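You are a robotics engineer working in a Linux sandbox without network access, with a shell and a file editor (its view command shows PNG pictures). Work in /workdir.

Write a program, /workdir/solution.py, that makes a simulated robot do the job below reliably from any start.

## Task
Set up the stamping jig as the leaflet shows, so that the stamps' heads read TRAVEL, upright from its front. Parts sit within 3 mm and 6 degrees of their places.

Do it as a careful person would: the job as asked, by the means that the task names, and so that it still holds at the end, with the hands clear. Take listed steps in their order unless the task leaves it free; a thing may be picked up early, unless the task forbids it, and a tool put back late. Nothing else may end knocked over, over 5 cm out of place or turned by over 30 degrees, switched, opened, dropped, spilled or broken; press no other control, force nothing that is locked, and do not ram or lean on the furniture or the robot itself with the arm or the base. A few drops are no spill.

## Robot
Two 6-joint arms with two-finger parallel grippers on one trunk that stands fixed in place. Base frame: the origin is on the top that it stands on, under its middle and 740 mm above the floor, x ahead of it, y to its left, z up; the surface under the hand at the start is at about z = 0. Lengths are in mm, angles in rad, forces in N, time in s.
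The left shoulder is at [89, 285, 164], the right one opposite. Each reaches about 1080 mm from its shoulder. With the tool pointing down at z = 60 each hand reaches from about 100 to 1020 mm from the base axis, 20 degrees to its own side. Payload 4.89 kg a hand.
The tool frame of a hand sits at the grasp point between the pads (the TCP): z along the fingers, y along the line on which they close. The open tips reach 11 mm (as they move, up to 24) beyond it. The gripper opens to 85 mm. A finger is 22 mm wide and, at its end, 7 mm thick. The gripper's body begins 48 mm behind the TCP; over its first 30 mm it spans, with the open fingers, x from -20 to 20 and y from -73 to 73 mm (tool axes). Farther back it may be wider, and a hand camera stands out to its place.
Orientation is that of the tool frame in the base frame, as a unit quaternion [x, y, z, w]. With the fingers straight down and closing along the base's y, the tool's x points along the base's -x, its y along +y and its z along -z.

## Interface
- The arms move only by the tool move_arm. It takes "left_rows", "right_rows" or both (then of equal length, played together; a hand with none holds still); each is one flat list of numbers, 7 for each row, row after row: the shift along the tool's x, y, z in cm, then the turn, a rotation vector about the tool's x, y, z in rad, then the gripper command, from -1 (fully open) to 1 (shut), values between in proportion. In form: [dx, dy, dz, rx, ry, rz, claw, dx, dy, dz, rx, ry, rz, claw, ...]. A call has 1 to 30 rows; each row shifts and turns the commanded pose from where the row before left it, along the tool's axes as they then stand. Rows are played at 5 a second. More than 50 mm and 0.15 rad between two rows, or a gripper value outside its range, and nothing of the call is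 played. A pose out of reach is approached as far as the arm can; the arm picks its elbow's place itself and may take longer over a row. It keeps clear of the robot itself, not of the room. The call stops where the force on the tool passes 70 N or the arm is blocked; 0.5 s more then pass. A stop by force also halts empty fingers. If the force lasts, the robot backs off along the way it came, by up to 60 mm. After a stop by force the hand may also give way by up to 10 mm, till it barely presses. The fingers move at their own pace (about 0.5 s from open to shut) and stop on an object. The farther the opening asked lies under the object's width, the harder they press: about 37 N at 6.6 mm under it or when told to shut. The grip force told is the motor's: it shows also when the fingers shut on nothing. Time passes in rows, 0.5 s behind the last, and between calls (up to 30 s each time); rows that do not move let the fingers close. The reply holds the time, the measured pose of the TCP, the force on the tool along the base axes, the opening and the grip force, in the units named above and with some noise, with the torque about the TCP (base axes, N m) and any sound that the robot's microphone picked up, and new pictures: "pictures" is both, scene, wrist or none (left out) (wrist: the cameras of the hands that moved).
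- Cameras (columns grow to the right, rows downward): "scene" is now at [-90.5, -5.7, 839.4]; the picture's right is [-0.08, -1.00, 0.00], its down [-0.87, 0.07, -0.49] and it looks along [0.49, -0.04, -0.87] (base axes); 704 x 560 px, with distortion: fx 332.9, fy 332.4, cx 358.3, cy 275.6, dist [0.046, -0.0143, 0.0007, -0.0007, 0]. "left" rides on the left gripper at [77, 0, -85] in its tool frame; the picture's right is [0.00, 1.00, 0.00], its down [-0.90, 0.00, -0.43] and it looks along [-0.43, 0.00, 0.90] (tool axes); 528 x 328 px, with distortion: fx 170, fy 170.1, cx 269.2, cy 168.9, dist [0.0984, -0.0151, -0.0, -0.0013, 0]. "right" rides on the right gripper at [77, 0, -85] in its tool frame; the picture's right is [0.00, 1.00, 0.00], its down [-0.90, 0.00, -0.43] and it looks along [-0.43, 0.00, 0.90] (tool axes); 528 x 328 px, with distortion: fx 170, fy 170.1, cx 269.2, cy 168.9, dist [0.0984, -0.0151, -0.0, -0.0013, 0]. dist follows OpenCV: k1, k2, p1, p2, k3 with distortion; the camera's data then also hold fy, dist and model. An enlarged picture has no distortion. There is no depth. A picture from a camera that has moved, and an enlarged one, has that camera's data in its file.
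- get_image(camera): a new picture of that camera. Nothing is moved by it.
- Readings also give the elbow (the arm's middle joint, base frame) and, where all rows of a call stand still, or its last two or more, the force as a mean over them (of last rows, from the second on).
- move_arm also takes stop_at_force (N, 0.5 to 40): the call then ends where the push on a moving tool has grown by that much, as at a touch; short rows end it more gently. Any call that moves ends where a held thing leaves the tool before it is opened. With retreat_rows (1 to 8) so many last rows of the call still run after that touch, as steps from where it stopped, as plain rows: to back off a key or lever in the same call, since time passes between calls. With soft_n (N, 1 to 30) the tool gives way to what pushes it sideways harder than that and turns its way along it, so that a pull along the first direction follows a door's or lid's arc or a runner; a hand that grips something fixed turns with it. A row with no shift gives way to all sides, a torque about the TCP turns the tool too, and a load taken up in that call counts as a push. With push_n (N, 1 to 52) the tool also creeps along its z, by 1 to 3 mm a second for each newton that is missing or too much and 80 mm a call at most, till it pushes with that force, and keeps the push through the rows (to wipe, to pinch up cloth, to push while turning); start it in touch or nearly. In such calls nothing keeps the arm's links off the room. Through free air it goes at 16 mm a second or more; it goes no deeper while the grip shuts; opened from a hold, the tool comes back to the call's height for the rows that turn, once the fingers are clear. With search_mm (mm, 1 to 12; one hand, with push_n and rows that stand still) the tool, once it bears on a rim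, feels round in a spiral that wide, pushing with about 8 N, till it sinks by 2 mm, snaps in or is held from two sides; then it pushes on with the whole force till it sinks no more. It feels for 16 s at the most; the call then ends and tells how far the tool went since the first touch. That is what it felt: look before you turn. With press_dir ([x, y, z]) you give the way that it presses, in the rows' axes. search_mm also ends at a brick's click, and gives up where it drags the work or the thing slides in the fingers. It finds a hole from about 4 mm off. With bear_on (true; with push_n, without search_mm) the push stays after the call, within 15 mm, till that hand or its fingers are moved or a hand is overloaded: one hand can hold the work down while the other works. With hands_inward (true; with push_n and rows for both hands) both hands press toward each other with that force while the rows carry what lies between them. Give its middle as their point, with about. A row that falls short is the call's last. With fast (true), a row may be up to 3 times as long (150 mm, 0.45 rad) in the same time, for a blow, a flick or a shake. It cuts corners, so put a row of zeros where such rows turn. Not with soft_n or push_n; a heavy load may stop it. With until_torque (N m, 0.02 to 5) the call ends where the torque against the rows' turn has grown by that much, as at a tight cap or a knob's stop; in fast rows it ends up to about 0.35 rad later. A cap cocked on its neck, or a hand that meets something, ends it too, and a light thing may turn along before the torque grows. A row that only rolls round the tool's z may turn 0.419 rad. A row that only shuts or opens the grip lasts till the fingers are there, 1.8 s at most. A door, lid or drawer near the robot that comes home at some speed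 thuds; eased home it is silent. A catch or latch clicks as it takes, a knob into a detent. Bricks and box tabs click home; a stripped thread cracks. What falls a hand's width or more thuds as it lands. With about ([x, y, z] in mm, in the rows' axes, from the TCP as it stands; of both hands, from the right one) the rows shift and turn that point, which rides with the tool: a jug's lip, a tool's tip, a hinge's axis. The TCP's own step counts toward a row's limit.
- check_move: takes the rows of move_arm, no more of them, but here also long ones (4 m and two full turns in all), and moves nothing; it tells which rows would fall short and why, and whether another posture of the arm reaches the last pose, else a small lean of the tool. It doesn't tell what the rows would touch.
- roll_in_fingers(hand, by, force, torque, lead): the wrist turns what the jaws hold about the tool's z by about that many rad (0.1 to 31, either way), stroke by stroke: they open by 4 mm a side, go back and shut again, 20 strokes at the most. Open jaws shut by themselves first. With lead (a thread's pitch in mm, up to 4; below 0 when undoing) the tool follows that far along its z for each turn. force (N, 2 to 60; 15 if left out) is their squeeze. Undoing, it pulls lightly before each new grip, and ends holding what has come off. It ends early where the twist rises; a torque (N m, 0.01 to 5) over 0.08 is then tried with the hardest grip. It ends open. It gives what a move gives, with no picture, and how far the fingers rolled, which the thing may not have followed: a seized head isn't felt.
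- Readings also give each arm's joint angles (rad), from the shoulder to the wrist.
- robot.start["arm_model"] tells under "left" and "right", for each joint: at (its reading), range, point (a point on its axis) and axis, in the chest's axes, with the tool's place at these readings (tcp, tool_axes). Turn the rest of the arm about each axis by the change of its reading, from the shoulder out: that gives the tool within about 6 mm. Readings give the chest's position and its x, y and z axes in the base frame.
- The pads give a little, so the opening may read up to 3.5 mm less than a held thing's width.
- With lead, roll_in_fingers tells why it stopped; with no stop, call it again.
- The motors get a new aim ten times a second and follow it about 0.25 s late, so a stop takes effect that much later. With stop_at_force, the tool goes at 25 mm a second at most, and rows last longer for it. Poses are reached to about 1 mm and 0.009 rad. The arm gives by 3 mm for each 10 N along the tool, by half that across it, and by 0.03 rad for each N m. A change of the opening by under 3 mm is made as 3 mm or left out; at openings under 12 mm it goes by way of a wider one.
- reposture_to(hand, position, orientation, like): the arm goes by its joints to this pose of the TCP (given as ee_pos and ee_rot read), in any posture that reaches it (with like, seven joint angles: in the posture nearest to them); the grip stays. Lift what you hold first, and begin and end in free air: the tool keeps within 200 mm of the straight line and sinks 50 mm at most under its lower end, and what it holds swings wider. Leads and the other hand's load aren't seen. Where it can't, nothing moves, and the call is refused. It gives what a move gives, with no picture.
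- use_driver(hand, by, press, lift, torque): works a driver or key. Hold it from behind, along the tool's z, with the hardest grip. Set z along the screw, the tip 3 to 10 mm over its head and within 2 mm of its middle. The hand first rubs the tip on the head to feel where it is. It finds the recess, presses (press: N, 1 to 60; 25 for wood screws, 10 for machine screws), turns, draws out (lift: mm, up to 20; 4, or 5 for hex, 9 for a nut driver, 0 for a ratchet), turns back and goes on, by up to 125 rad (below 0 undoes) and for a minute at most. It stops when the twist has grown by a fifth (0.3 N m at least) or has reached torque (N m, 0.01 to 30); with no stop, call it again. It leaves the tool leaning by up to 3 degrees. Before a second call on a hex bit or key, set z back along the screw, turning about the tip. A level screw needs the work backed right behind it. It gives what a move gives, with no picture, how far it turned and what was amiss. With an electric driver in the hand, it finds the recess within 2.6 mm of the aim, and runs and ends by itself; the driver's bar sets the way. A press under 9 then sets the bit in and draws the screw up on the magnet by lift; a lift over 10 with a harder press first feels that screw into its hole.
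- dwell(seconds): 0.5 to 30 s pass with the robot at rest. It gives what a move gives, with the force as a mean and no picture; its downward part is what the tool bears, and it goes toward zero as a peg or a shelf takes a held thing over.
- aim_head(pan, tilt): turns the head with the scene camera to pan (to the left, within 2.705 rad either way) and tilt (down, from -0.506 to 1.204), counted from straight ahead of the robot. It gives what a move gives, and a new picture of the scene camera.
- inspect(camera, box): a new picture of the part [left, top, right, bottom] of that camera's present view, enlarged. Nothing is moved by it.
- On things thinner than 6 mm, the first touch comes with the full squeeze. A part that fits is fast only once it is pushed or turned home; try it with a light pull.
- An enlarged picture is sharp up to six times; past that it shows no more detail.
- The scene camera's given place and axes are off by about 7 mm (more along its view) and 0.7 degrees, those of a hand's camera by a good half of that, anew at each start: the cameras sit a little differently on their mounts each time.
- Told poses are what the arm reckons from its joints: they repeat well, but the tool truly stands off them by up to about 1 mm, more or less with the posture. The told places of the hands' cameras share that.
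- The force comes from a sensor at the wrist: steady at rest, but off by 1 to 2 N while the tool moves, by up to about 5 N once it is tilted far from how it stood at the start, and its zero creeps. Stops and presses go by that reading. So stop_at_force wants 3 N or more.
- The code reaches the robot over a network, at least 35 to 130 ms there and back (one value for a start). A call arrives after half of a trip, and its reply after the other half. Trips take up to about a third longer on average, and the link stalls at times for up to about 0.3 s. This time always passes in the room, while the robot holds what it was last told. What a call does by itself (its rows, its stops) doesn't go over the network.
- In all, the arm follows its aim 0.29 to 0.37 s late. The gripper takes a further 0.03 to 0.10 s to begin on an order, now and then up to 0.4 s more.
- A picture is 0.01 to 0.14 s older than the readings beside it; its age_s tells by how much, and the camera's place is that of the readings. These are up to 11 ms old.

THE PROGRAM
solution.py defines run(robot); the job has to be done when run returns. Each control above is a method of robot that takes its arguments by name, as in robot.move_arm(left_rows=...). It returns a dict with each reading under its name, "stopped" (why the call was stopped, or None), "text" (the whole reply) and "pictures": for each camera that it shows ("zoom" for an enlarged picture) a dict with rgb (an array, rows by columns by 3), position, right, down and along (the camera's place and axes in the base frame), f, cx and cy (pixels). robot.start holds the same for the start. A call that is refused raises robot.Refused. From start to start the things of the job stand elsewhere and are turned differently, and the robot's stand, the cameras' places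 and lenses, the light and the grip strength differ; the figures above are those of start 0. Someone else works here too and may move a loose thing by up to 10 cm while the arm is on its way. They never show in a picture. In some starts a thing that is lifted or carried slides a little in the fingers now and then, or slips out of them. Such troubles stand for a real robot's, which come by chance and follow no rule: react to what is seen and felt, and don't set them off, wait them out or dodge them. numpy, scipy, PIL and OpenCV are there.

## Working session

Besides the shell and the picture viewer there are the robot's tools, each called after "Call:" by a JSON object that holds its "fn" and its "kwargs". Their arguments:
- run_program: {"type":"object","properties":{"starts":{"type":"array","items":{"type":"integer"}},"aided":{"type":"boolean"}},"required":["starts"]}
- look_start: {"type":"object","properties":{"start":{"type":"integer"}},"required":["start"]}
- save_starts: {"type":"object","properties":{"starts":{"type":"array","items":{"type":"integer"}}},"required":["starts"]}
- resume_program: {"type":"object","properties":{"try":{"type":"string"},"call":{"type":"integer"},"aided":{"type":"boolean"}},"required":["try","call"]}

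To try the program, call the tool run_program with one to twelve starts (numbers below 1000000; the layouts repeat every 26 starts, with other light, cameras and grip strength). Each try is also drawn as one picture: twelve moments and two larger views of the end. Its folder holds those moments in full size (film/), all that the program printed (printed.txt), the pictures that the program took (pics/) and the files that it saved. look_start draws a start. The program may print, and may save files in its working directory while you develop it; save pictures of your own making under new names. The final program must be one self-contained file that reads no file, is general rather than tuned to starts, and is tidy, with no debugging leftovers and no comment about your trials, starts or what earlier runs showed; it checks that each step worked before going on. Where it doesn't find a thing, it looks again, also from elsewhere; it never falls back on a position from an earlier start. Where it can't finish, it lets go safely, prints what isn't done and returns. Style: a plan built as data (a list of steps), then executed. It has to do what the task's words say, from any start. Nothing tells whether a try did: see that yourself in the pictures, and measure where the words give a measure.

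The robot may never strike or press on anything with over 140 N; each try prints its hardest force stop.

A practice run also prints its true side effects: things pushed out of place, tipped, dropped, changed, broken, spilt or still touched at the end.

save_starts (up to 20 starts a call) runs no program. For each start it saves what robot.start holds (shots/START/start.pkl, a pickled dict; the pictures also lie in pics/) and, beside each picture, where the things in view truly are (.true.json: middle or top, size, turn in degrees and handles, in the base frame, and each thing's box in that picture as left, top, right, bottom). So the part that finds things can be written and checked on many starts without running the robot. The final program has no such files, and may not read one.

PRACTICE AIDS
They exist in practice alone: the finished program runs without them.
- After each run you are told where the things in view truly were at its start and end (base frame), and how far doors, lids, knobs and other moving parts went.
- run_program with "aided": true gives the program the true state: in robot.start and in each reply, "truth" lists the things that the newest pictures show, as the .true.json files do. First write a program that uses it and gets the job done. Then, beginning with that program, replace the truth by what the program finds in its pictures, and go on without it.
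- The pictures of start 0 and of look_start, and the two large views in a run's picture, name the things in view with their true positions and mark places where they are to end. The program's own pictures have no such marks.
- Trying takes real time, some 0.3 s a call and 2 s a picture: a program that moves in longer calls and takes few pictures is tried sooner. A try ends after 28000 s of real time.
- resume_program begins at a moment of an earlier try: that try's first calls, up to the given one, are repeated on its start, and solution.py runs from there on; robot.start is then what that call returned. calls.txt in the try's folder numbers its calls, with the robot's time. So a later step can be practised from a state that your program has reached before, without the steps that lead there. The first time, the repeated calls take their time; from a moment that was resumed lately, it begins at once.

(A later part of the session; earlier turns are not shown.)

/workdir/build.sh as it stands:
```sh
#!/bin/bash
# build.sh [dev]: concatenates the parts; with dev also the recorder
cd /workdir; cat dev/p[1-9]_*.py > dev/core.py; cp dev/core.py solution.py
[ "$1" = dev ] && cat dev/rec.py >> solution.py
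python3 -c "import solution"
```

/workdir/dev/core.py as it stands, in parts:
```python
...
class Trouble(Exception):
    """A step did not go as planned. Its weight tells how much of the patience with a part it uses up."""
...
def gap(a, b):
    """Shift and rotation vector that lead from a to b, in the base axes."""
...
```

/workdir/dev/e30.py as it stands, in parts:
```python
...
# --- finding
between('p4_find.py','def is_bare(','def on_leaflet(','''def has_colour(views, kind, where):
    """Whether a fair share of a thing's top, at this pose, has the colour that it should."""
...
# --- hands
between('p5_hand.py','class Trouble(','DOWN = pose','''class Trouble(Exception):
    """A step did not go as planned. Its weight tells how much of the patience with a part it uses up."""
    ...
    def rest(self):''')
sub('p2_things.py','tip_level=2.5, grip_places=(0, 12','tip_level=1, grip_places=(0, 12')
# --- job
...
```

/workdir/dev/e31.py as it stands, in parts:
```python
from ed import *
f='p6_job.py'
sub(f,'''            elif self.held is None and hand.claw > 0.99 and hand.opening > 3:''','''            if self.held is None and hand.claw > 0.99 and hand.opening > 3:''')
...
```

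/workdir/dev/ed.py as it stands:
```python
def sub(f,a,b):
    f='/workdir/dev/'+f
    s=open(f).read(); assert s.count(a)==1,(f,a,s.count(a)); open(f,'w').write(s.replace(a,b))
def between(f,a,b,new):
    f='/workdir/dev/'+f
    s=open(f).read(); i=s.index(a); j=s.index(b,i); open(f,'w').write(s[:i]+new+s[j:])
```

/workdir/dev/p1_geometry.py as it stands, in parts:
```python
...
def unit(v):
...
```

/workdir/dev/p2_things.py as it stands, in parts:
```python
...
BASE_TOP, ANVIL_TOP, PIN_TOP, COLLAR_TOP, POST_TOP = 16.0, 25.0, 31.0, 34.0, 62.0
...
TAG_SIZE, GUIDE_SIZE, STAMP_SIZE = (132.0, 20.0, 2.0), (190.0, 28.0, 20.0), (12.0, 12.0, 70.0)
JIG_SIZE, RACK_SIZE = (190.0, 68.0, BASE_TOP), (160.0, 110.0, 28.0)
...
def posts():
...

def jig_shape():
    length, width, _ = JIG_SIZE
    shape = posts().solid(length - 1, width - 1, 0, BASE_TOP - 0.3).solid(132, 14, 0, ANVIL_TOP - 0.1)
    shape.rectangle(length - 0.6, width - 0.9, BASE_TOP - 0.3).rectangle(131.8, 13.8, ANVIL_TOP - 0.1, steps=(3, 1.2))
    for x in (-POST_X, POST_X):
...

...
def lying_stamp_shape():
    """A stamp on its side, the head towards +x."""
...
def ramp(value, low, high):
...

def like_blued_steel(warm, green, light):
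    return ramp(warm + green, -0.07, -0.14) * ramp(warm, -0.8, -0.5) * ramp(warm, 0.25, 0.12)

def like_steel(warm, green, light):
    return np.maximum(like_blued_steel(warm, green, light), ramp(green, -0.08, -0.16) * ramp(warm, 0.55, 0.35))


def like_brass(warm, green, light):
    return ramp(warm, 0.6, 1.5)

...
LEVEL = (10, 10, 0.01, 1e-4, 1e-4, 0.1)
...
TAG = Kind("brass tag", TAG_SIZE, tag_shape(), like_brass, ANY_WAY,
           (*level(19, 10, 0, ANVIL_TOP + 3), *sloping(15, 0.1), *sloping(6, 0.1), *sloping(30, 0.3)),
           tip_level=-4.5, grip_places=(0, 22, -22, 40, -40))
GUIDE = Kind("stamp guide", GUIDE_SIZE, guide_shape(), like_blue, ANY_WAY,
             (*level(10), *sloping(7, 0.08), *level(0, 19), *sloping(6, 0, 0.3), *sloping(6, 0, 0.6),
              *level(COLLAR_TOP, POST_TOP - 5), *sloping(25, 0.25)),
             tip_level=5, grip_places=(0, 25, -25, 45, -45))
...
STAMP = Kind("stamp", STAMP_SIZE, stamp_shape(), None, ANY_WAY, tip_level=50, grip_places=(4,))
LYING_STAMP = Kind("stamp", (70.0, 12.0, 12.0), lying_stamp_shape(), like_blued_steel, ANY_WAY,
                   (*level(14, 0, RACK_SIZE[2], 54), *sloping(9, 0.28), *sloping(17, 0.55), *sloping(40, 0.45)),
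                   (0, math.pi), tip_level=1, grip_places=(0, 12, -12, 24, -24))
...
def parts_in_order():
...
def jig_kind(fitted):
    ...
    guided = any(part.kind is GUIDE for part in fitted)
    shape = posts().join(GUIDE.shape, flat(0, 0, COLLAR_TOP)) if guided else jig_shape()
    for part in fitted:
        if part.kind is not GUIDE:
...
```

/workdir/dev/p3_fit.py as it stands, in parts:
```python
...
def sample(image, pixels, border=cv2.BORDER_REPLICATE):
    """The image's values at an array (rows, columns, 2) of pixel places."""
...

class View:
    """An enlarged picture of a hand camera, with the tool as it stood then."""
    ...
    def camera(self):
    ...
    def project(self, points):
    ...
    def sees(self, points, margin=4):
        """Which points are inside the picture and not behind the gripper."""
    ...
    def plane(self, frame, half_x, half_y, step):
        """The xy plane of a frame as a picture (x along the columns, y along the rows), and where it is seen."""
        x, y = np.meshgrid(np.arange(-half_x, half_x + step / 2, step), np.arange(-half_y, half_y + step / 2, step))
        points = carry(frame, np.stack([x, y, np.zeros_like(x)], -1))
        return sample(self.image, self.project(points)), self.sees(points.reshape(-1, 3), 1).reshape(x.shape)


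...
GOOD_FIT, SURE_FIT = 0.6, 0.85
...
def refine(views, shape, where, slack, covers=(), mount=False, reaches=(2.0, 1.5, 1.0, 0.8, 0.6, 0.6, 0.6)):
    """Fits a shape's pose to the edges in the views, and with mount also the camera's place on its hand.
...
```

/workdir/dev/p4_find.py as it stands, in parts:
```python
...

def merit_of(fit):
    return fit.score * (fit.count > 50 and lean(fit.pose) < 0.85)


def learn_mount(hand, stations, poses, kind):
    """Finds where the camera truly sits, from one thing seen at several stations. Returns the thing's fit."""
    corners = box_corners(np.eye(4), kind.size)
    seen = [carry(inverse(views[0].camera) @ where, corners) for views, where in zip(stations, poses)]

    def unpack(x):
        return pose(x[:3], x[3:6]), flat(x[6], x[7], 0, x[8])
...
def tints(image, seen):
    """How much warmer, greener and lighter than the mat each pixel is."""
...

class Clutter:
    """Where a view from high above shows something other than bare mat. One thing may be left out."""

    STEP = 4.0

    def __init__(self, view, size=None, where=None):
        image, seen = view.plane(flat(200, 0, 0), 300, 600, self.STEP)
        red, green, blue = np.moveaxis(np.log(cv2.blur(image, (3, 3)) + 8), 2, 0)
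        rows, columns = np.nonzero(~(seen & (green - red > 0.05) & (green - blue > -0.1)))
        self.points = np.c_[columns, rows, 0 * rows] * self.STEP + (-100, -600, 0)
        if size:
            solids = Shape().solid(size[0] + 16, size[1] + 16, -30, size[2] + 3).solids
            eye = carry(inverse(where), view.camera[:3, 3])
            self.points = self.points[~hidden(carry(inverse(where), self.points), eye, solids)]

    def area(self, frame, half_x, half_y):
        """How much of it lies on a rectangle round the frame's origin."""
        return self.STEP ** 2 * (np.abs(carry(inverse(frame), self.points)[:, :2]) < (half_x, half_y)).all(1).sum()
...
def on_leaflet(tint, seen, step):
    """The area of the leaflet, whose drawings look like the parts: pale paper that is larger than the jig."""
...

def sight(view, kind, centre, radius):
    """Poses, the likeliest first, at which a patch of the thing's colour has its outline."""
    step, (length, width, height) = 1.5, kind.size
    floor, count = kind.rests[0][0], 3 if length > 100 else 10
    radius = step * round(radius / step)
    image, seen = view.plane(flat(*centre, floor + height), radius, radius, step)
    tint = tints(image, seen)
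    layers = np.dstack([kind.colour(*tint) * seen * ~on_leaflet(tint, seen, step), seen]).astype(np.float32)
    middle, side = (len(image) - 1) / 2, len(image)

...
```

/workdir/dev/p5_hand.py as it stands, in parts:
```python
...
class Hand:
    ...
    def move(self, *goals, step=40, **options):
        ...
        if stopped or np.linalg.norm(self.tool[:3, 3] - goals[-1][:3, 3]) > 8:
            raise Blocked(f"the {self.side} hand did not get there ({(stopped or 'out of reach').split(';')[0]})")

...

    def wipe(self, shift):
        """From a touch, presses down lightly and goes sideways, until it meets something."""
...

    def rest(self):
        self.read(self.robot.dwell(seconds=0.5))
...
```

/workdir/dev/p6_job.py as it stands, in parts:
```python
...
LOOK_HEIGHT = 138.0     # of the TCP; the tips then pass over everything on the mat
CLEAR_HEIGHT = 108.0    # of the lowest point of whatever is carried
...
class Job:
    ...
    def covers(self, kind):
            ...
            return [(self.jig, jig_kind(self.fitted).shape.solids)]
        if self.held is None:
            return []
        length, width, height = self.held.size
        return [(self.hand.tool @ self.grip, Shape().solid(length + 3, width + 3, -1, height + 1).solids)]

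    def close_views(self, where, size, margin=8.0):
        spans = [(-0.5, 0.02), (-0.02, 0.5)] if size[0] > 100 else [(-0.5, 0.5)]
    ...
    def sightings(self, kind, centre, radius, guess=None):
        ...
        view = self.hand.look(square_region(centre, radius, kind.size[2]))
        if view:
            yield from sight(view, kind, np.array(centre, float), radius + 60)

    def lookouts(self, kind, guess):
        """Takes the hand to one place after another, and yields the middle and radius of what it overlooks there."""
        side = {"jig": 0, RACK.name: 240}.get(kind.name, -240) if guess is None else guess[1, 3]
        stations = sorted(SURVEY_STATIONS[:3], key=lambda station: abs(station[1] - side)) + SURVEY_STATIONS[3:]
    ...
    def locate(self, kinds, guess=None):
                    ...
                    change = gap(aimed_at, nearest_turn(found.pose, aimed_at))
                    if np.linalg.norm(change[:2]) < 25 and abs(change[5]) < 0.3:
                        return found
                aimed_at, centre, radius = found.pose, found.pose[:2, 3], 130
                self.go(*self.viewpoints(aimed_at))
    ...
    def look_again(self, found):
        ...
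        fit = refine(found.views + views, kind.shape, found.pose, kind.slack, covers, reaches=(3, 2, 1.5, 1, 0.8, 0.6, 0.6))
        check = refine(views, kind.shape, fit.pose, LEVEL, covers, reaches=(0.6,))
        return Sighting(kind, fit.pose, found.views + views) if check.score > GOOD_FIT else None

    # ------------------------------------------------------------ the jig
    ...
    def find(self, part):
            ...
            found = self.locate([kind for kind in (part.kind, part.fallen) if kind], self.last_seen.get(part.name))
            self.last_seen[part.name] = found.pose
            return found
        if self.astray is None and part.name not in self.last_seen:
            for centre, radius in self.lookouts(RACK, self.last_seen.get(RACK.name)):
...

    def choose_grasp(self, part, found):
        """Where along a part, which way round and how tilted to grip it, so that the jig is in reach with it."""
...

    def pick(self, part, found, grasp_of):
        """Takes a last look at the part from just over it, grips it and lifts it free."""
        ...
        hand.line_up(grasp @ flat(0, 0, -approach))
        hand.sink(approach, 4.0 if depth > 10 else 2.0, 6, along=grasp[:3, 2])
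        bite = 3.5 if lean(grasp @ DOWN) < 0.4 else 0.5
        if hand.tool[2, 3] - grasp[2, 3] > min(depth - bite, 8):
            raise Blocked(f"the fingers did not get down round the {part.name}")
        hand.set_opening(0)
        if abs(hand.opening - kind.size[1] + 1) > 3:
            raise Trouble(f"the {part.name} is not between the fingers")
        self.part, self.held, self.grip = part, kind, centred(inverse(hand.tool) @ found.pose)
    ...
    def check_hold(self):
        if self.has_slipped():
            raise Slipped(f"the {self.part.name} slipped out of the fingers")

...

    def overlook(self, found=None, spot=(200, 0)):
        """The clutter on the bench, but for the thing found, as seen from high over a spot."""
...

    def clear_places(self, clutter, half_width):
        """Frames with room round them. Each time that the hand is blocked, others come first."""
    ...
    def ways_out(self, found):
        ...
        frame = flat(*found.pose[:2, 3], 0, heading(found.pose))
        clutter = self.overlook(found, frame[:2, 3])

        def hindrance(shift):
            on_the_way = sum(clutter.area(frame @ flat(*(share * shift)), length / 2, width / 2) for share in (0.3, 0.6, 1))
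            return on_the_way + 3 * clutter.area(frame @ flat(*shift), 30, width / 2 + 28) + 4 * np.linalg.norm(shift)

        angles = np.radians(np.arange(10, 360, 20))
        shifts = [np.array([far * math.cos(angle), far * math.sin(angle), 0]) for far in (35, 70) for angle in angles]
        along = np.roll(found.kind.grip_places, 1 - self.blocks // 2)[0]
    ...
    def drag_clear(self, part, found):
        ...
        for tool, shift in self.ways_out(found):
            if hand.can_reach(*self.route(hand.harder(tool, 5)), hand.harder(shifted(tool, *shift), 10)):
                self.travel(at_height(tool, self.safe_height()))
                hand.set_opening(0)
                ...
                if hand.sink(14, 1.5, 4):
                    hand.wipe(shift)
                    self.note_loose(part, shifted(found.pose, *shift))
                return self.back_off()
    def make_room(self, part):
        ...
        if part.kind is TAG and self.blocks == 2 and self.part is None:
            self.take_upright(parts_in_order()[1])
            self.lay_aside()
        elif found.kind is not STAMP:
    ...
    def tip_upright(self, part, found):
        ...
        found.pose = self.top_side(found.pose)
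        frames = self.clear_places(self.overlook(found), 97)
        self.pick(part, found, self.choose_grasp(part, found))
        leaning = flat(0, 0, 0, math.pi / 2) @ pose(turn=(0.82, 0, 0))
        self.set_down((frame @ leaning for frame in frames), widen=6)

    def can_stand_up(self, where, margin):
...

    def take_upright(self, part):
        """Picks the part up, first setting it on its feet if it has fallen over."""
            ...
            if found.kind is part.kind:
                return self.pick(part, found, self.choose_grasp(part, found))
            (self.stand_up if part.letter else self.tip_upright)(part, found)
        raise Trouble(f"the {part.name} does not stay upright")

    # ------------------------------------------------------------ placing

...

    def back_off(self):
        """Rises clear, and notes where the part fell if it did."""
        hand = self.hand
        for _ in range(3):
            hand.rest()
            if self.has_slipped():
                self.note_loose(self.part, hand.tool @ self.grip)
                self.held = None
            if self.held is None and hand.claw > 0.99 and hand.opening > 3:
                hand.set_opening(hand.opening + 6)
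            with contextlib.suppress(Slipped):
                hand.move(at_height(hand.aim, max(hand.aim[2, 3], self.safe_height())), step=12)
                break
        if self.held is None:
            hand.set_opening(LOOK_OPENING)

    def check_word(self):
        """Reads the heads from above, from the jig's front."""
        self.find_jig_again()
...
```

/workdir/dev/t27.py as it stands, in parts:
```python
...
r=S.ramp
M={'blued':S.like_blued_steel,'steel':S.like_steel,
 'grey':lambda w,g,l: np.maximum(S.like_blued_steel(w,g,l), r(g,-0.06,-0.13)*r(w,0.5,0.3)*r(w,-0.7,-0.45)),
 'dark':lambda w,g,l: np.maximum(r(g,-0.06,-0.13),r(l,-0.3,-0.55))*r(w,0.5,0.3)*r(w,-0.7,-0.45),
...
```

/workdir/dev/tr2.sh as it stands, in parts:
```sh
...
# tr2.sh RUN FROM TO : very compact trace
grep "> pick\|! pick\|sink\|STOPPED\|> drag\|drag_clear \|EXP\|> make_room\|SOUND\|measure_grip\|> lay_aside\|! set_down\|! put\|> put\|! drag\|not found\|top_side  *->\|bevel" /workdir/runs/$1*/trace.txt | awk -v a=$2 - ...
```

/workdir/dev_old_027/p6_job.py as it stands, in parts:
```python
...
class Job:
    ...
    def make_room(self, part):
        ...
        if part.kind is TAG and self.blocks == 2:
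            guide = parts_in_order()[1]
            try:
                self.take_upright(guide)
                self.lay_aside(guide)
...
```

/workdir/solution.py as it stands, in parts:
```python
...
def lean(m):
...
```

View /tmp/a.png

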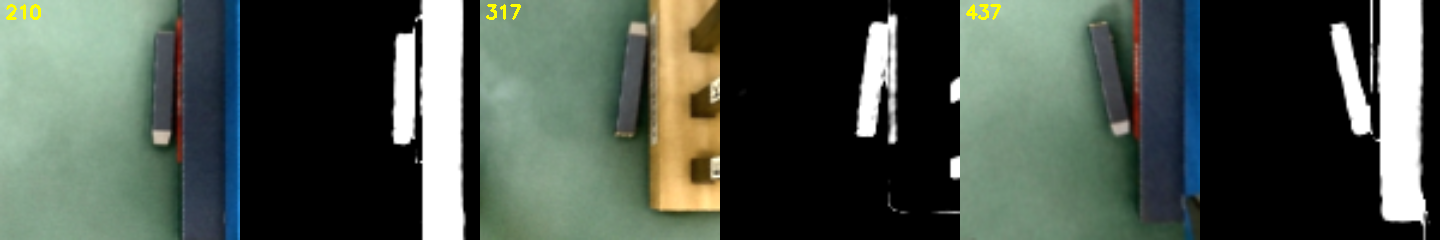

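```bash
cd /workdir/dev && cat > e32.py <<'EOF'
from ed import *
f='p2_things.py'
between(f,'def like_blued_steel','def like_brass','''def like_steel(warm, green, light):
    blued = ramp(warm + green, -0.07, -0.14) * ramp(warm, -0.8, -0.5) * ramp(warm, 0.25, 0.12)
    return np.maximum(blued, ramp(green, -0.08, -0.16) * ramp(warm, 0.55, 0.35))


''')
sub(f,'lying_stamp_shape(), like_blued_steel,','lying_stamp_shape(), like_steel,')
sub(f,'''    shape = posts().join(GUIDE.shape, flat(0, 0, COLLAR_TOP)) if guided else jig_shape()
''','''    shape = stand().join(GUIDE.shape, flat(0, 0, COLLAR_TOP)) if guided else jig_shape()
''')
sub(f,'''def jig_shape():
    length, width, _ = JIG_SIZE
    shape = posts().solid(length - 1, width - 1, 0, BASE_TOP - 0.3).solid(132, 14, 0, ANVIL_TOP - 0.1)
''','''def stand():
    """The jig's solids: posts, base and anvil."""
    return posts().solid(JIG_SIZE[0] - 1, JIG_SIZE[1] - 1, 0, BASE_TOP - 0.3).solid(132, 14, 0, ANVIL_TOP - 0.1)


def jig_shape():
    length, width, _ = JIG_SIZE
    shape = stand()
''')
f='p4_find.py'
sub(f,'''def merit_of(fit):
    return fit.score * (fit.count > 50 and lean(fit.pose) < 0.85)
''','''def merit_of(fit):
    return fit.score * (fit.count > 50 and lean(fit.pose) < 0.85 and -12 < fit.pose[2, 3] < 85)


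def grounded(views, kind, fit, covers):
    """The fit made level at the mat's height if it is that low, since pictures tell height and tilt less well."""
    if fit.pose[2, 3] > 3.2:
        return fit
    return refine(views, kind.shape, flat(*fit.pose[:2, 3], 0, heading(fit.pose)), LEVEL, covers)
''')
between(f,'class Clutter:','    def area(','''class Clutter:
    """Where none of some views from high above shows bare mat. A thing of some size at some pose may be left out."""

    STEP = 4.0

    def __init__(self, views, size=None, where=None):
        points = grid(flat(200, 0, 0), 400, 600, self.STEP).reshape(-1, 3)
        bare = np.zeros(len(points), bool)
        for view in views:
            image, seen = view.plane(flat(200, 0, 0), 400, 600, self.STEP)
            red, green, blue = np.moveaxis(np.log(cv2.blur(image, (2, 2)) + 8), 2, 0)
            bare |= (seen & (green - red > 0.05) & (green - blue > -0.1)).ravel()
        if size:
            bare |= (np.abs(carry(inverse(where), points)[:, :2]) < np.array(size[:2]) / 2 + 3 + size[2] / 2).all(1)
        self.points = points[~bare]

''')
sub(f,'''def sight(view, kind, centre, radius):
    """Poses, the likeliest first, at which a patch of the thing's colour has its outline."""
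''','''def on_base(view, points, jig):
    """Which of these points the view shows in line with the jig's base, the guide's place left out."""
    local, eye = carry(inverse(jig), points.reshape(-1, 3)), carry(inverse(jig), view.camera[:3, 3])
    local = eye + (local - eye) * (eye[2] / (eye[2] - local[:, 2:]))
    base = Shape().solid(JIG_SIZE[0] + 3, JIG_SIZE[1] + 3, -1, BASE_TOP)
    guide = Shape().solid(*GUIDE_SIZE[:2], COLLAR_TOP + GUIDE_SIZE[2], COLLAR_TOP + GUIDE_SIZE[2] + STAMP_SIZE[0])
    return (hidden(local, eye, base.solids) & ~hidden(local, eye, guide.solids)).reshape(points.shape[:2])


def sight(view, kind, centre, radius, jig=None):
    """Poses, the likeliest first, at which a patch of the thing's colour has its outline, away from a jig's base."""
''')
sub(f,'''    image, seen = view.plane(flat(*centre, floor + height), radius, radius, step)
    tint = tints(image, seen)
    layers = np.dstack([kind.colour(*tint) * seen * ~on_leaflet(tint, seen, step), seen]).astype(np.float32)
''','''    region = flat(*centre, floor + height), radius, radius, step
    image, seen = view.plane(*region)
    tint = tints(image, seen)
    ignored = ~seen | on_leaflet(tint, seen, step) | (jig is not None and on_base(view, grid(*region), jig))
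    layers = np.dstack([kind.colour(*tint) * ~ignored, seen]).astype(np.float32)
''')
f='p3_fit.py'
sub(f,'''        x, y = np.meshgrid(np.arange(-half_x, half_x + step / 2, step), np.arange(-half_y, half_y + step / 2, step))
        points = carry(frame, np.stack([x, y, np.zeros_like(x)], -1))
        return sample(self.image, self.project(points)), self.sees(points.reshape(-1, 3), 1).reshape(x.shape)
''','''        points = grid(frame, half_x, half_y, step)
        return sample(self.image, self.project(points)), self.sees(points.reshape(-1, 3), 1).reshape(points.shape[:2])
''')
sub(f,'''class View:''','''def grid(frame, half_x, half_y, step):
    """Points (rows, columns, 3) on the xy plane of a frame."""
    x, y = np.meshgrid(np.arange(-half_x, half_x + step / 2, step), np.arange(-half_y, half_y + step / 2, step))
    return carry(frame, np.stack([x, y, np.zeros_like(x)], -1))


class View:''')
f='p6_job.py'
sub(f,'''        if view:
            yield from sight(view, kind, np.array(centre, float), radius + 60)
''','''        if view:
            yield from sight(view, kind, np.array(centre, float), radius + 60, self.jig if kind is LYING_STAMP else None)
        # On the jig's base a stamp doesn't stand out by its colour.
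        if kind is LYING_STAMP and np.linalg.norm(self.jig[:2, 3] - centre) < radius:
            yield from (self.jig @ flat(x, y, BASE_TOP) for y in (-24, 24) for x in (0, -28, 28, -56, 56))
''')
sub(f,'''        check = refine(views, kind.shape, fit.pose, LEVEL, covers, reaches=(0.6,))
        return Sighting(kind, fit.pose, found.views + views) if check.score > GOOD_FIT else None
''','''        if refine(views, kind.shape, fit.pose, LEVEL, covers, reaches=(0.6,)).score < GOOD_FIT:
            return None
        return Sighting(kind, grounded(found.views + views, kind, fit, covers).pose, found.views + views)
''')
sub(f,'''                    if np.linalg.norm(change[:2]) < 25 and abs(change[5]) < 0.3:
                        return found
''','''                    if np.linalg.norm(change[:2]) < 25 and abs(change[5]) < 0.3:
                        return found
''')
between(f,'    def choose_grasp(','    def pick(','''    def choose_grasp(self, part, found, clutter=None):
        """Where along a part, which way round and how tilted to grip it, so that the jig is in reach with it."""
        hand, kind = self.hand, found.kind
        height = max(CLEAR_HEIGHT + kind.tip_level + tip_reach(0), LOOK_HEIGHT)
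        places = sorted(kind.grip_places, key=lambda place: self.crowding(grasp_pose(kind, found.pose, place, 0, 0.36)))
        ranks = {place: (index - self.blocks) % len(places) for index, place in enumerate(places)}
        seats = self.seats(part) if kind is part.kind else [found.pose]
        # Upright pads ride over a tag that they cannot get under; their corners do not.
        slants = (SLANT, 0) if kind is TAG and (self.blocks or found.pose[2, 3] < 4) else (0,)
        for slant, tilt, margin in itertools.product(slants, (0.36, 0.18, 0), (10, 0)):
            options = []
            for place, flip, seat in itertools.product(places, (0, math.pi), seats):
                grasp, goal = (grasp_pose(kind, where, place, flip, tilt, slant) for where in (found.pose, seat))
                cost = abs(hand.wrist(grasp) - hand.wrist(goal)) + 0.3 * abs(hand.wrist(grasp) - hand.wrist(hand.aim))
                cost += 0.5 * (grasp[0, 0] + goal[0, 0]) + 3 * (max(abs(hand.wrist(grasp)), abs(hand.wrist(goal))) > 2.7)
                if clutter:
                    below = found.pose @ flat(place, 0, 0, flip) @ flat(40 * slant, 0, 0)
                    cost += clutter.area(below, 14 + 50 * slant, kind.size[1] / 2 + 30) / 15
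                options.append((cost + 15 * ranks[place], place, flip, hand.harder(grasp, margin), hand.harder(goal, margin)))
            for _, place, flip, grasp, goal in sorted(options, key=lambda option: option[0]):
                if hand.can_reach(*self.route(grasp), *self.route(goal, grasp, height)):
                    return lambda where: grasp_pose(kind, where, place, flip, tilt, slant)
        raise Blocked(f"the {part.name} is out of reach")

''')
sub(f,'4.0 if depth > 10 else 2.0','4.0 if depth > 12 else 2.0')
between(f,'    def overlook(','    def clear_places(','''    def overlook(self, found=None):
        """The clutter on the bench, but for the thing found, as seen from high over the free mat and over that thing."""
        spots, views = [(200, 0)], []
        if found:
            spots.append((np.clip(found.pose[0, 3] + 70, 200, 380), found.pose[1, 3]))
        for x, y in spots:
            self.go(*(downward(*spot, 280, facing) for spot in ((x, y), (320, y / 2)) for facing in (0, 0.6, -0.6)))
            views.append(self.hand.look(square_region(self.hand.tool[:2, 3], 300, 0)))
        return Clutter(views, found.kind.size, found.pose) if found else Clutter(views)

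''')
sub(f,'''        clutter = self.overlook(found, frame[:2, 3])
''','''        clutter = self.overlook(found)
''')
sub(f,'''            return on_the_way + 3 * clutter.area(frame @ flat(*shift), 30, width / 2 + 28) + 4 * np.linalg.norm(shift)
''','''            return 2 * on_the_way + clutter.area(frame @ flat(*shift), 70, width / 2 + 45) + 4 * np.linalg.norm(shift)
''')
sub(f,'for far in (35, 70) for','for far in (30, 55, 80) for')
sub(f,'''        frames = self.clear_places(self.overlook(found), 97)
        self.pick(part, found, self.choose_grasp(part, found))
        leaning = flat(0, 0, 0, math.pi / 2) @ pose(turn=(0.82, 0, 0))
        self.set_down((frame @ leaning for frame in frames), widen=6)
''','''        clutter = self.overlook(found)
        self.pick(part, found, self.choose_grasp(part, found, clutter))
        leaning = flat(0, 0, 0, math.pi / 2) @ pose(turn=(0.82, 0, 0))
        self.set_down((frame @ leaning for frame in self.clear_places(clutter, 97)), widen=6)
''')
sub(f,'''            self.pick(part, found, self.choose_grasp(part, found))
            self.set_down(frame for''','''            self.pick(part, found, self.choose_grasp(part, found, clutter))
            self.set_down(frame for''')
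sub(f,'''                return self.pick(part, found, self.choose_grasp(part, found))
''','''                clutter = self.overlook(found) if self.part is part and not part.letter else None
                return self.pick(part, found, self.choose_grasp(part, found, clutter))
''')
EOF
python3 e32.py; cat > exp7.py <<'EOF'

def _run(robot):
    job=Job(robot); job.prepare(); job.study_jig(); part=parts_in_order()[0]; h=job.hand
    job.take_upright(part); job.lay_aside()
    res={}
    for rep in range(3):
      for slant,ask,deep in [(0.785,0,0),(0.785,18,0),(0.785,18,1.5),(1.0,18,0),(1.0,0,1.5),(0.785,0,1.5)]:
        try:
            found=job.find(part); found=job.look_again(found); p=found.pose
            g=job.first_in_reach([grasp_pose(TAG,p,0,fl,0.36,slant) for fl in (0,math.pi)])
            job.travel(at_height(g@flat(0,0,-25),138)); h.set_opening(31); h.creep(g@flat(0,0,-25)); h.sink(25,2,6,along=g[:3,2])
            if deep: h.play(h.rows([shifted(h.aim,z=-deep)],2,0.1))
            h.set_opening(ask); o,F,z=h.opening,h.force[2],h.tool[2,3]
            job.part,job.held,job.grip=part,TAG,centred(inverse(h.tool)@p); t0=NOW[0]
            a=h.aim; h.move(shifted(a,z=12),step=8); job.check_hold()
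            h.move(shifted(a,z=40),shifted(a,z=110),step=25); job.check_hold()
            h.move(nudged(shifted(a,20,40,110),np.r_[0,0,0,0,0,0.5]),shifted(a,z=110),step=25); h.rest(); h.rest(); job.check_hold()
            h.move(shifted(a,z=10),step=15); h.rest(); job.check_hold(); r='held'
            h.sink(14,1.5,4); job.let_go()
        except Trouble as t:
            r='LOST at %.1f'%(NOW[0]-t0) if isinstance(t,Slipped) else str(t); job.back_off()
        res.setdefault((slant,ask,deep),[]).append('%s (o%.1f F%.0f z%.1f)'%(r,o,F,z))
    for k,v in res.items(): print(k,v)
EOF
cd ..; ./build.sh dev; cat dev/exp7.py >> solution.py; python3 -c "import solution"; cd dev; sed -i "s/^M={'blued':S.like_blued_steel,'steel':S.like_steel,/M={'steel':S.like_steel}\nM0={/; s/S.like_blued_steel(w,g,l)/0/" t27.py
```

```text
(no output)
```

Call:
{"fn": "run_program", "kwargs": {"starts": [7], "aided": true}}

```text
start 7: the program ran to its end; ended at 788 s after 587 calls; force stops 0; side effects: none; picture: runs/032_start7/film.png
truly, at the start (base frame, mm): stamping jig middle [310.0, 130.0, 31.0], turned -90.0 degrees; long brass tag middle [273.0, -116.0, 20.0], turned -90.0 degrees; stamp guide middle [347.0, -116.0, 20.0], turned -90.0 degrees; letter e stamp middle [280.0, 407.0, 39.0], turned -90.0 degrees; letter a stamp middle [280.0, 331.0, 39.0], turned 0.0 degrees; letter l stamp middle [340.0, 407.0, 39.0], turned -90.0 degrees; letter r stamp middle [340.0, 369.0, 39.0], turned -180.0 degrees; letter v stamp middle [340.0, 331.0, 39.0], turned -90.0 degrees; letter t stamp middle [340.0, 293.0, 39.0], turned -90.0 degrees; stamping jig leaflet middle [527.0, 84.0, 133.0], turned -96.0 degrees; letter k stamp middle [280.0, 369.0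, 39.0], turned -90.0 degrees; stamp rack middle [310.0, 350.0, 14.0], turned -90.0 degrees; letter f stamp middle [280.0, 293.0, 39.0], turned -90.0 degrees; jig parts board middle [311.0, -116.0, 10.0], turned -90.0 degrees; duster middle [268.0, 649.0, 23.0], its own corners [[304.0, 673.0, 1.0], [247.0, 732.0, 1.0], [290.0, 738.0, 28.0], [219.0, 569.0, 1.0]], 18% lying open
truly, at the end (base frame, mm): stamping jig middle [310.0, 130.0, 31.0], turned -90.0 degrees; long brass tag middle [129.0, 176.0, 1.0], turned 7.0 degrees; stamp guide middle [347.0, -116.0, 20.0], turned -90.0 degrees; letter e stamp middle [280.0, 407.0, 39.0], turned -90.0 degrees; letter a stamp middle [280.0, 331.0, 39.0], turned 0.0 degrees; letter l stamp middle [340.0, 407.0, 39.0], turned -90.0 degrees; letter r stamp middle [340.0, 369.0, 39.0], turned -180.0 degrees; letter v stamp middle [340.0, 331.0, 39.0], turned -90.0 degrees; letter t stamp middle [340.0, 293.0, 39.0], turned -90.0 degrees; letter f stamp middle [280.0, 293.0, 39.0], turned -90.0 degrees; letter k stamp middle [280.0, 369.0, 39.0], turned -90.0 degrees; stamp rack middle [310.0, 350.0, 14.0], turned -90.0 degrees; jig parts board middle [311.0, -116.0, 10.0], turned -90.0 degrees; stamping jig leaflet middle [527.0, 84.0, 133.0], turned -96.0 degrees
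(0.785, 0, 0) ['held (o20.0 F5 z24.8)', 'held (o19.6 F4 z25.3)', 'held (o20.0 F3 z25.0)']
(0.785, 18, 0) ['held (o20.0 F5 z25.2)', 'held (o20.0 F5 z25.2)', 'held (o20.0 F4 z24.9)']
(0.785, 18, 1.5) ['held (o20.0 F9 z25.2)', 'held (o20.0 F8 z24.8)', 'held (o20.0 F8 z25.2)']
(1.0, 18, 0) ['held (o20.0 F2 z22.5)', 'held (o20.0 F6 z22.2)', 'held (o20.0 F2 z23.0)']
(1.0, 0, 1.5) ['held (o20.0 F8 z22.2)', 'held (o20.0 F9 z22.3)', 'held (o20.0 F7 z22.3)']
(0.785, 0, 1.5) ['held (o20.0 F6 z25.2)', 'held (o20.0 F9 z25.4)', 'held (o20.0 F8 z25.1)']
```

```bash
cd /workdir/dev && cat > e33.py <<'EOF'
from ed import *
between('p5_hand.py','    def wipe(','    def rest(','''    def press(self, depth):
        """From a touch, bears down lightly: the arm gives by this depth."""
        self.play(self.rows([shifted(self.aim, z=-depth)], 2, 0.1))

''')
f='p6_job.py'
sub(f,'''                    hand.wipe(shift)
''','''                    hand.press(2.5)
                    hand.play(hand.rows([shifted(hand.aim, *shift)], 5, 0.1), stop_at_force=12)
''')
sub(f,'''        hand.sink(approach, 4.0 if depth > 12 else 2.0, 6, along=grasp[:3, 2])
''','''        touched = hand.sink(approach, 4.0 if depth > 12 else 2.0, 6, along=grasp[:3, 2])
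''')
sub(f,'''        hand.set_opening(0)
        if abs(hand.opening''','''        if touched and kind is TAG:
            hand.press(1.5)
        hand.set_opening(0)
        if abs(hand.opening''')
sub('p5_hand.py','''            raise Blocked(f"the {self.side} hand did not get there ({(stopped or 'out of reach').split(';')[0]})")''',
'''            raise Blocked(f"the {self.side} hand {'met something on its way' if stopped else 'fell short'}")''')
EOF
python3 e33.py; cat > ../exp.sh <<'EOF'
#!/bin/bash
# exp.sh N 'which expr' nparts [seed]
cd /workdir; ./build.sh dev && cat dev/exp$1.py >> solution.py && echo "_WHICH=lambda p: $2
_SEED=${4:-0}
_pio=parts_in_order; parts_in_order=lambda: _pio()[:$3]
import warnings; warnings.simplefilter('ignore')
_pr=print
def print(s,*a): _pr(s.replace('Trying again: the ','').replace('right hand ','').replace(' out of the fingers','').replace('fingers did not get down round the','not down:').replace(' on its way',''),*a,end=' ')" >> solution.py && python3 -c "import solution"
EOF
chmod +x ../exp.sh; ../exp.sh 6 'p.letter in "TRA"' 5
```

```text
(no output)
```

Call:
{"fn": "run_program", "kwargs": {"starts": [1,7,10], "aided": true}}

```text
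start 1: the program ran to its end; ended at 1556 s after 1293 calls; force stops 0; side effects: none; picture: runs/033_start1/film.png
truly, at the start (base frame, mm): stamping jig middle [375.0, 110.0, 31.0], turned -35.0 degrees; long brass tag middle [325.0, -175.0, 20.0], turned -89.0 degrees; stamp guide middle [419.0, -241.0, 20.0], turned -108.0 degrees; letter e stamp middle [330.0, 357.0, 39.0], turned -90.0 degrees; letter a stamp middle [330.0, 281.0, 39.0], turned 0.0 degrees; letter l stamp middle [390.0, 357.0, 39.0], turned -90.0 degrees; letter r stamp middle [390.0, 319.0, 39.0], turned -180.0 degrees; letter v stamp middle [390.0, 281.0, 39.0], turned -90.0 degrees; letter t stamp middle [390.0, 243.0, 39.0], turned -90.0 degrees; stamping jig leaflet middle [591.0, 121.0, 133.0], turned -89.0 degrees; duster middle [318.0, 599.0, 23.0], its own corners [[354.0, 623.0, 1.0], [297.0, 682.0, 1.0], [340.0, 688.0, 28.0], [269.0, 519.0, 1.0]], 18% lying open; letter k stamp middle [330.0, 319.0, 39.0], turned -90.0 degrees; jig parts board middle [363.0, -174.0, 10.0], turned -89.0 degrees; stamp rack middle [360.0, 300.0, 14.0], turned -90.0 degrees; letter f stamp middle [330.0, 243.0, 39.0], turned -90.0 degrees; copper wire spool middle [675.0, 675.0, 24.0], turned 90.0 degrees
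truly, at the end (base frame, mm): stamping jig middle [375.0, 110.0, 31.0], turned -35.0 degrees; long brass tag middle [376.0, 110.0, 26.0], turned 145.0 degrees; stamp guide middle [375.0, 110.0, 44.0], turned 145.0 degrees; letter e stamp middle [330.0, 357.0, 39.0], turned -90.0 degrees; letter a stamp middle [368.0, 115.0, 62.0], turned -35.0 degrees; letter l stamp middle [390.0, 357.0, 39.0], turned -90.0 degrees; letter r stamp middle [354.0, 124.0, 62.0], turned -35.0 degrees; letter v stamp middle [390.0, 281.0, 39.0], turned -90.0 degrees; letter t stamp middle [340.0, 134.0, 62.0], turned -35.0 degrees; jig parts board middle [363.0, -174.0, 10.0], turned -89.0 degrees
brass tag slipped. not down: brass tag. met something. stamp guide slipped. not down: stamp guide. not down: stamp guide. stamp T slipped. not down: stamp T. not down: stamp T. stamp R is no longer where it was seen. part slipped. stamp A slipped. met something. met something. stamp A is no longer where it was seen. The jig is set up and reads TRAVEL.

start 7: the program ran to its end; ended at 1019 s after 877 calls; force stops 0; side effects: none; picture: runs/033_start7/film.png
truly, at the start (base frame, mm): stamping jig middle [310.0, 130.0, 31.0], turned -90.0 degrees; long brass tag middle [273.0, -116.0, 20.0], turned -90.0 degrees; stamp guide middle [347.0, -116.0, 20.0], turned -90.0 degrees; letter e stamp middle [280.0, 407.0, 39.0], turned -90.0 degrees; letter a stamp middle [280.0, 331.0, 39.0], turned 0.0 degrees; letter l stamp middle [340.0, 407.0, 39.0], turned -90.0 degrees; letter r stamp middle [340.0, 369.0, 39.0], turned -180.0 degrees; letter v stamp middle [340.0, 331.0, 39.0], turned -90.0 degrees; letter t stamp middle [340.0, 293.0, 39.0], turned -90.0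 degrees; stamping jig leaflet middle [527.0, 84.0, 133.0], turned -96.0 degrees; letter k stamp middle [280.0, 369.0, 39.0], turned -90.0 degrees; stamp rack middle [310.0, 350.0, 14.0], turned -90.0 degrees; letter f stamp middle [280.0, 293.0, 39.0], turned -90.0 degrees; jig parts board middle [311.0, -116.0, 10.0], turned -90.0 degrees; duster middle [268.0, 649.0, 23.0], its own corners [[304.0, 673.0, 1.0], [247.0, 732.0, 1.0], [290.0, 738.0, 28.0], [219.0, 569.0, 1.0]], 18% lying open
truly, at the end (base frame, mm): stamping jig middle [310.0, 130.0, 31.0], turned -90.0 degrees; stamp guide middle [310.0, 130.0, 44.0], turned 90.0 degrees; letter e stamp middle [280.0, 407.0, 39.0], turned -90.0 degrees; letter a stamp middle [280.0, 331.0, 39.0], turned 0.0 degrees; letter l stamp middle [340.0, 407.0, 39.0], turned -90.0 degrees; letter r stamp middle [200.0, 386.0, 6.0], turned 176.0 degrees; letter v stamp middle [340.0, 331.0, 39.0], turned -90.0 degrees; letter t stamp middle [309.0, 173.0, 62.0], turned -90.0 degrees; letter k stamp middle [280.0, 369.0, 39.0], turned -90.0 degrees; stamp rack middle [310.0, 350.0, 14.0], turned -90.0 degrees; letter f stamp middle [280.0, 293.0, 39.0], turned -90.0 degrees; duster middle [268.0, 649.0, 23.0], its own corners [[304.0, 673.0, 1.0], [247.0, 732.0, 1.0], [290.0, 738.0, 28.0], [219.0, 569.0, 1.0]], 18% lying open; stamping jig leaflet middle [527.0, 84.0, 133.0], turned -96.0 degrees
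brass tag slipped. met something. met something. stamp guide slipped. not down: stamp guide. not down: stamp guide. stamp T slipped. not down: stamp T. not down: stamp T. stamp T is no longer where it was seen. stamp R slipped. met something. met something. fell short. Stopped: the fell short. Not done: put the stamp R in place; put the stamp A in place; check that the heads read TRAVEL; take the hands clear.

start 10: the program ran to its end; ended at 1620 s after 1332 calls; force stops 0; side effects: none; picture: runs/033_start10/film.png
truly, at the start (base frame, mm): stamping jig middle [318.0, -11.0, 31.0], turned 78.0 degrees; long brass tag middle [290.0, -243.0, 20.0], turned -94.0 degrees; stamp guide middle [364.0, -248.0, 20.0], turned -94.0 degrees; letter e stamp middle [288.0, 260.0, 39.0], turned -93.0 degrees; letter a stamp middle [284.0, 184.0, 39.0], turned -3.0 degrees; letter l stamp middle [348.0, 256.0, 39.0], turned -93.0 degrees; letter r stamp middle [346.0, 219.0, 39.0], turned 177.0 degrees; letter v stamp middle [343.0, 181.0, 39.0], turned -93.0 degrees; letter t stamp middle [341.0, 143.0, 39.0], turned -93.0 degrees; stamping jig leaflet middle [551.0, -56.0, 133.0], turned -90.0 degrees; copper wire spool middle [625.0, 575.0, 24.0], turned 90.0 degrees; brass wire spool middle [610.0, 660.0, 24.0], turned 90.0 degrees; jig parts board middle [328.0, -246.0, 10.0], turned -94.0 degrees
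truly, at the end (base frame, mm): stamping jig middle [318.0, -11.0, 31.0], turned 78.0 degrees; long brass tag middle [318.0, -11.0, 26.0], turned -102.0 degrees; stamp guide middle [319.0, -10.0, 44.0], turned -102.0 degrees; letter e stamp middle [288.0, 260.0, 39.0], turned -93.0 degrees; letter a stamp middle [316.0, -18.0, 62.0], turned 77.0 degrees; letter l stamp middle [348.0, 257.0, 39.0], turned -93.0 degrees; letter r stamp middle [313.0, -36.0, 62.0], turned 78.0 degrees; letter v stamp middle [344.0, 181.0, 39.0], turned -93.0 degrees; letter t stamp middle [310.0, -52.0, 62.0], turned 78.0 degrees; jig parts board middle [328.0, -246.0, 10.0], turned -94.0 degrees; stamping jig leaflet middle [551.0, -56.0, 133.0], turned -90.0 degrees
brass tag slipped. met something. met something. part slipped. brass tag slipped. not down: brass tag. brass tag is not between the fingers. not down: brass tag. stamp guide slipped. not down: stamp guide. not down: stamp guide. part slipped. stamp guide is no longer where it was seen. stamp T slipped. not down: stamp T. not down: stamp T. stamp R slipped. part slipped. The jig is set up and reads TRAVEL.
```

```bash
cd /workdir && tail -42 runs/033_start7/trace.txt | grep -v "refine\|settle\|sight\|read_st\|standing\|choose" | sed 's/  */ /g' | cut -c1-330 | tail -22; dev/tr2.sh 033_start10 70 420 | grep -v "> put"
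```

```text
 972.7 > find (stamp R)
 972.7 > find_stray (stamp R)
 981.8 > look_again (stamp12.0[240.7 348.8 -0.6 | 85.8 -0.3 0.2](v203))
 981.8 look_again -> stamp12.0[240.5 348.5 -0.0 | 85.8 -0.0 0.0](v203, v207) 
 981.8 find_stray -> stamp12.0[240.5 348.5 -0.0 | 85.8 -0.0 0.0](v203, v207) 
 981.8 find -> stamp12.0[240.5 348.5 -0.0 | 85.8 -0.0 0.0](v203, v207) 
 981.8 > drag_clear (stamp R, stamp12.0[240.5 348.5 -0.0 | 85.8 -0.0 0.0](v203, v207))
1000.0 set_opening (0) -> None 0.0
1009.2 STOPPED stopped in row 9 (right hand): the force on the tool changed by as much as was asked; the commanded pose now lies on the row's line, as far along as the tool got [232.4, 348.8, 36.1] [-0.8, -0.2, 0.9] 0.0
1009.2 sink (14, 1.50, 4) -> True [232.1 348.8 36.5 | 175.6 -0.5 -0.0] F=[-0.8 -0.2 0.9]
1013.4 > back_off ()
1015.3 SOUND right hand out of reach, approached as far as the arm can: row 1 (row 1: the arm would meet the other arm; short by 8.0 mm and 0.0 rad)
1015.3 ! back_off the right hand fell short
1015.3 ! drag_clear the right hand fell short
1015.3 ! make_room the right hand fell short
1015.3 > back_off ()
1017.2 SOUND right hand out of reach, approached as far as the arm can: row 1 (row 1: the arm would meet the other arm; short by 12.0 mm and 0.0 rad)
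1017.2 ! back_off the right hand fell short
1017.2 ! install the right hand fell short
1017.2 > back_off ()
1019.2 SOUND right hand out of reach, approached as far as the arm can: row 1 (row 1: the arm would meet the other arm; short by 12.0 mm and 0.0 rad)
1019.2 ! back_off the right hand fell short
 73.9 sink (17.19, 2.00, 6) -> False [290.4 -242.6 37.9 | 85.3 0.3 -0.0]
 87.1 EXP truth [('long brass tag', [275.0, 6.0, 1.0], -103.0, 0)]
 102.7 > pick (brass tag, brass tag20.0[275.0 7.3 2.0 | 77.8 -4.9 0.5], )
 113.7 ! pick the right hand met something on its way
 130.6 > pick (brass tag, brass tag20.0[275.0 7.5 1.6 | 77.8 -4.6 0.1], )
 141.7 ! pick the right hand met something on its way
 146.7 > make_room (brass tag)
 150.3 > drag_clear (brass tag, brass tag20.0[274.6 7.7 1.9 | 77.8 -4.7 0.3])
 173.5 sink (14, 1.50, 4) -> True [266.6 9.0 26.1 | -12.4 0.2 -0.3]
 196.2 > pick (brass tag, brass tag20.0[231.1 36.2 1.1 | 77.6 -4.4 -0.0], )
 219.3 sink (28.50, 2.00, 6) -> True [229.3 26.5 23.8 | 76.9 45.2 0.2]
 226.1 STOPPED 12 : the held thing left the tool [281.0, -11.9, 109.3] [0.6, -1.0, 0.7] 0.0
 226.1 SOUND heard: thud
 226.1 ! put the part slipped out of the fingers
 245.5 > pick (brass tag, brass tag20.0[234.8 17.8 2.0 | 59.5 -4.6 0.3], )
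 265.7 sink (28.50, 2.00, 6) -> True [229.3 9.5 23.9 | 58.9 44.7 0.1]
 273.8 measure_grip () -> None [24.1 0.3 -11.5 | -0.9 -45.2 0.7]
 281.9 STOPPED 8 : the held thing left the tool [317.8, -20.0, 53.2] [0.8, -1.1, 0.3] 0.0
 281.9 sink (7.55, 1.00, 7) -> True [317.6 -18.2 52.3 | 77.7 45.3 0.1]
 283.7 sink (10.02, 1.00, 6) -> True [317.6 -18.1 50.8 | 77.7 45.3 0.1]
 283.7 ! put the brass tag slipped out of the fingers
 300.7 > pick (brass tag, brass tag20.0[317.2 -10.1 25.2 | 77.2 0.1 -2.8], )
 317.9 sink (28.50, 2.00, 6) -> True [328.4 43.8 51.5 | 74.3 43.9 -4.5]
 317.9 ! pick the fingers did not get down round the brass tag
 334.7 > pick (brass tag, brass tag20.0[317.3 -10.1 25.0 | 77.2 0.2 -2.5], )
 352.1 sink (28.50, 2.00, 6) -> True [328.7 42.0 51.4 | 77.6 44.5 0.0]
 354.5 ! pick the brass tag is not between the fingers
 371.6 > pick (brass tag, brass tag20.0[318.3 -9.9 25.1 | 77.3 0.1 -2.7], )
 392.7 sink (28.50, 2.00, 6) -> True [330.4 43.9 51.8 | 77.2 44.5 -0.1]
 392.7 ! pick the fingers did not get down round the brass tag
 397.5 > make_room (brass tag)
 401.1 > drag_clear (brass tag, brass tag20.0[318.3 -10.0 25.6 | 77.3 0.3 -2.4])
```

```bash
cd /workdir/dev && cat > e34.py <<'EOF'
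from ed import *
f='p6_job.py'
sub(f,'''            self.last_seen[part.name] = found.pose
            return found
''','''            found.pose = grounded(found.views, found.kind, found.pose, self.covers(found.kind))
            self.last_seen[part.name] = found.pose
            return found
''')
sub(f,'grounded(found.views + views, kind, fit, covers).pose,','grounded(found.views + views, kind, fit.pose, covers),')
between('p4_find.py','def grounded(','def learn_mount','''def grounded(views, kind, where, covers):
    """A pose made level at the mat's height if it is that low, since pictures tell height and tilt less well."""
    if where[2, 3] > 3.2:
        return where
    return refine(views, kind.shape, flat(*where[:2, 3], 0, heading(where)), LEVEL, covers).pose


''')
between(f,'        # Upright pads ride','        for slant, tilt, margin in','''        # Upright pads ride over a tag that they cannot get under; their corners do not.
        lies_flat = found.pose[2, 3] < (21 if self.part is part else 13) and lean(found.pose) < 0.09
        slants = (SLANT, 0) if kind is TAG and (lies_flat or self.blocks % 2) else (0,)
''')
sub(f,'raise Trouble(f"the {part.name} is not between the fingers")','raise Blocked(f"the {part.name} is not between the fingers")')
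sub(f,'''            if hand.can_reach(*self.route(hand.harder(tool, 5)), hand.harder(shifted(tool, *shift), 10)):
''','''            end = hand.harder(shifted(tool, *shift), 10)
            if hand.can_reach(*self.route(hand.harder(tool, 5)), end, shifted(end, z=60), shifted(end, z=140)):
''')
between(f,'    def take_upright(','    # ------------------------------------------------------------ placing','''    def find_upright(self, part):
        """Finds the part, and sets it on its feet if it has fallen over."""
        for _ in range(5):
            found = self.find(part)
            if found.kind is part.kind:
                return found
            (self.stand_up if part.letter else self.tip_upright)(part, found)
        raise Trouble(f"the {part.name} does not stay upright")

    def take(self, part, found):
        clutter = self.overlook(found) if self.part is part and not part.letter else None
        self.pick(part, found, self.choose_grasp(part, found, clutter))

''')
sub(f,'''            self.take_upright(parts_in_order()[1])
''','''            guide = parts_in_order()[1]
            self.take(guide, self.find_upright(guide))
''')
sub(f,'''        if self.held is None:
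            self.take_upright(part)
''','''        if self.held is None:
            found = self.find_upright(part)
            if np.abs(gap(self.jig @ part.seat, found.pose)[:3]).max() < 4 and self.is_seated(part):
                return
            self.take(part, found)
''')
between(f,'    def back_off(','    def check_word(','''    def back_off(self):
        """Rises clear, towards the middle of the bench if it can't straight up. Notes where the part fell if it did."""
        hand = self.hand
        for aside in (0, 20, 40, 60):
            hand.rest()
            if self.has_slipped():
                self.note_loose(self.part, hand.tool @ self.grip)
                self.held = None
            if self.held is None and hand.claw > 0.99 and hand.opening > 3:
                hand.set_opening(hand.opening + 6)
            goal = shifted(hand.aim, *(aside * unit((280, 0) - hand.aim[:2, 3])))
            with contextlib.suppress(Trouble):
                hand.move(at_height(goal, max(goal[2, 3], self.safe_height())), step=12)
                break
        if self.held is None:
            hand.set_opening(LOOK_OPENING)

''')
sub('exp7.py','job.take_upright(part)','job.take(part,job.find(part))')
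EOF
python3 e34.py; grep -n "def shifted" -A3 p1_geometry.py; cd ..; for r in 033_start1 033_start7 033_start10; do grep "> pick\|no longer" runs/$r/trace.txt | grep -B1 -A2 "! pick.*no longer" | grep -v "! stand\|! tip" | sed 's/  */ /g; s/(v[0-9, v]*)//' | cut -c1-110; done
```

```text
31:def shifted(m, x=0.0, y=0.0, z=0.0):
32-    """The pose m, moved along the base axes."""
33-    return pose((x, y, z)) @ m
34-
 846.3 > pick (stamp R, stamp12.0[130.4 199.1 -0.0 | 89.7 -0.0 -0.0], )
 859.7 ! pick the stamp R is no longer where it was seen
 889.6 > pick (stamp R, stamp12.0[135.8 249.2 -0.0 | 89.9 0.0 -0.0], )
 951.1 > pick (stamp R, stamp12.0[131.5 159.8 0.0 | -90.5 -0.0 0.0], )
--
1405.2 > pick (stamp A, stamp12.0[127.9 230.7 33.1 | 94.4 -26.6 -8.2], )
1417.5 ! pick the stamp A is no longer where it was seen
1443.0 > pick (stamp A, stamp12.0[130.5 220.2 0.0 | -90.4 0.0 0.0], )
 683.3 > pick (stamp T, stamp12.0[224.8 161.7 -0.0 | -88.0 -0.0 0.0], )
 696.4 ! pick the stamp T is no longer where it was seen
 719.9 > pick (stamp T, stamp12.0[224.5 161.6 0.0 | -88.0 -0.0 0.0], )
 686.5 > pick (stamp guide, stamp guide28.0[244.5 28.3 -0.1 | 80.7 -0.4 -1.1], )
 698.0 ! pick the stamp guide is no longer where it was seen
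 721.6 > pick (stamp guide, stamp guide28.0[164.1 36.9 -0.2 | 76.6 -0.3 -0.6], )
 768.4 > pick (stamp T, stamp12.0[341.3 143.7 4.0 | -93.4 0.0 -0.0](), )
```

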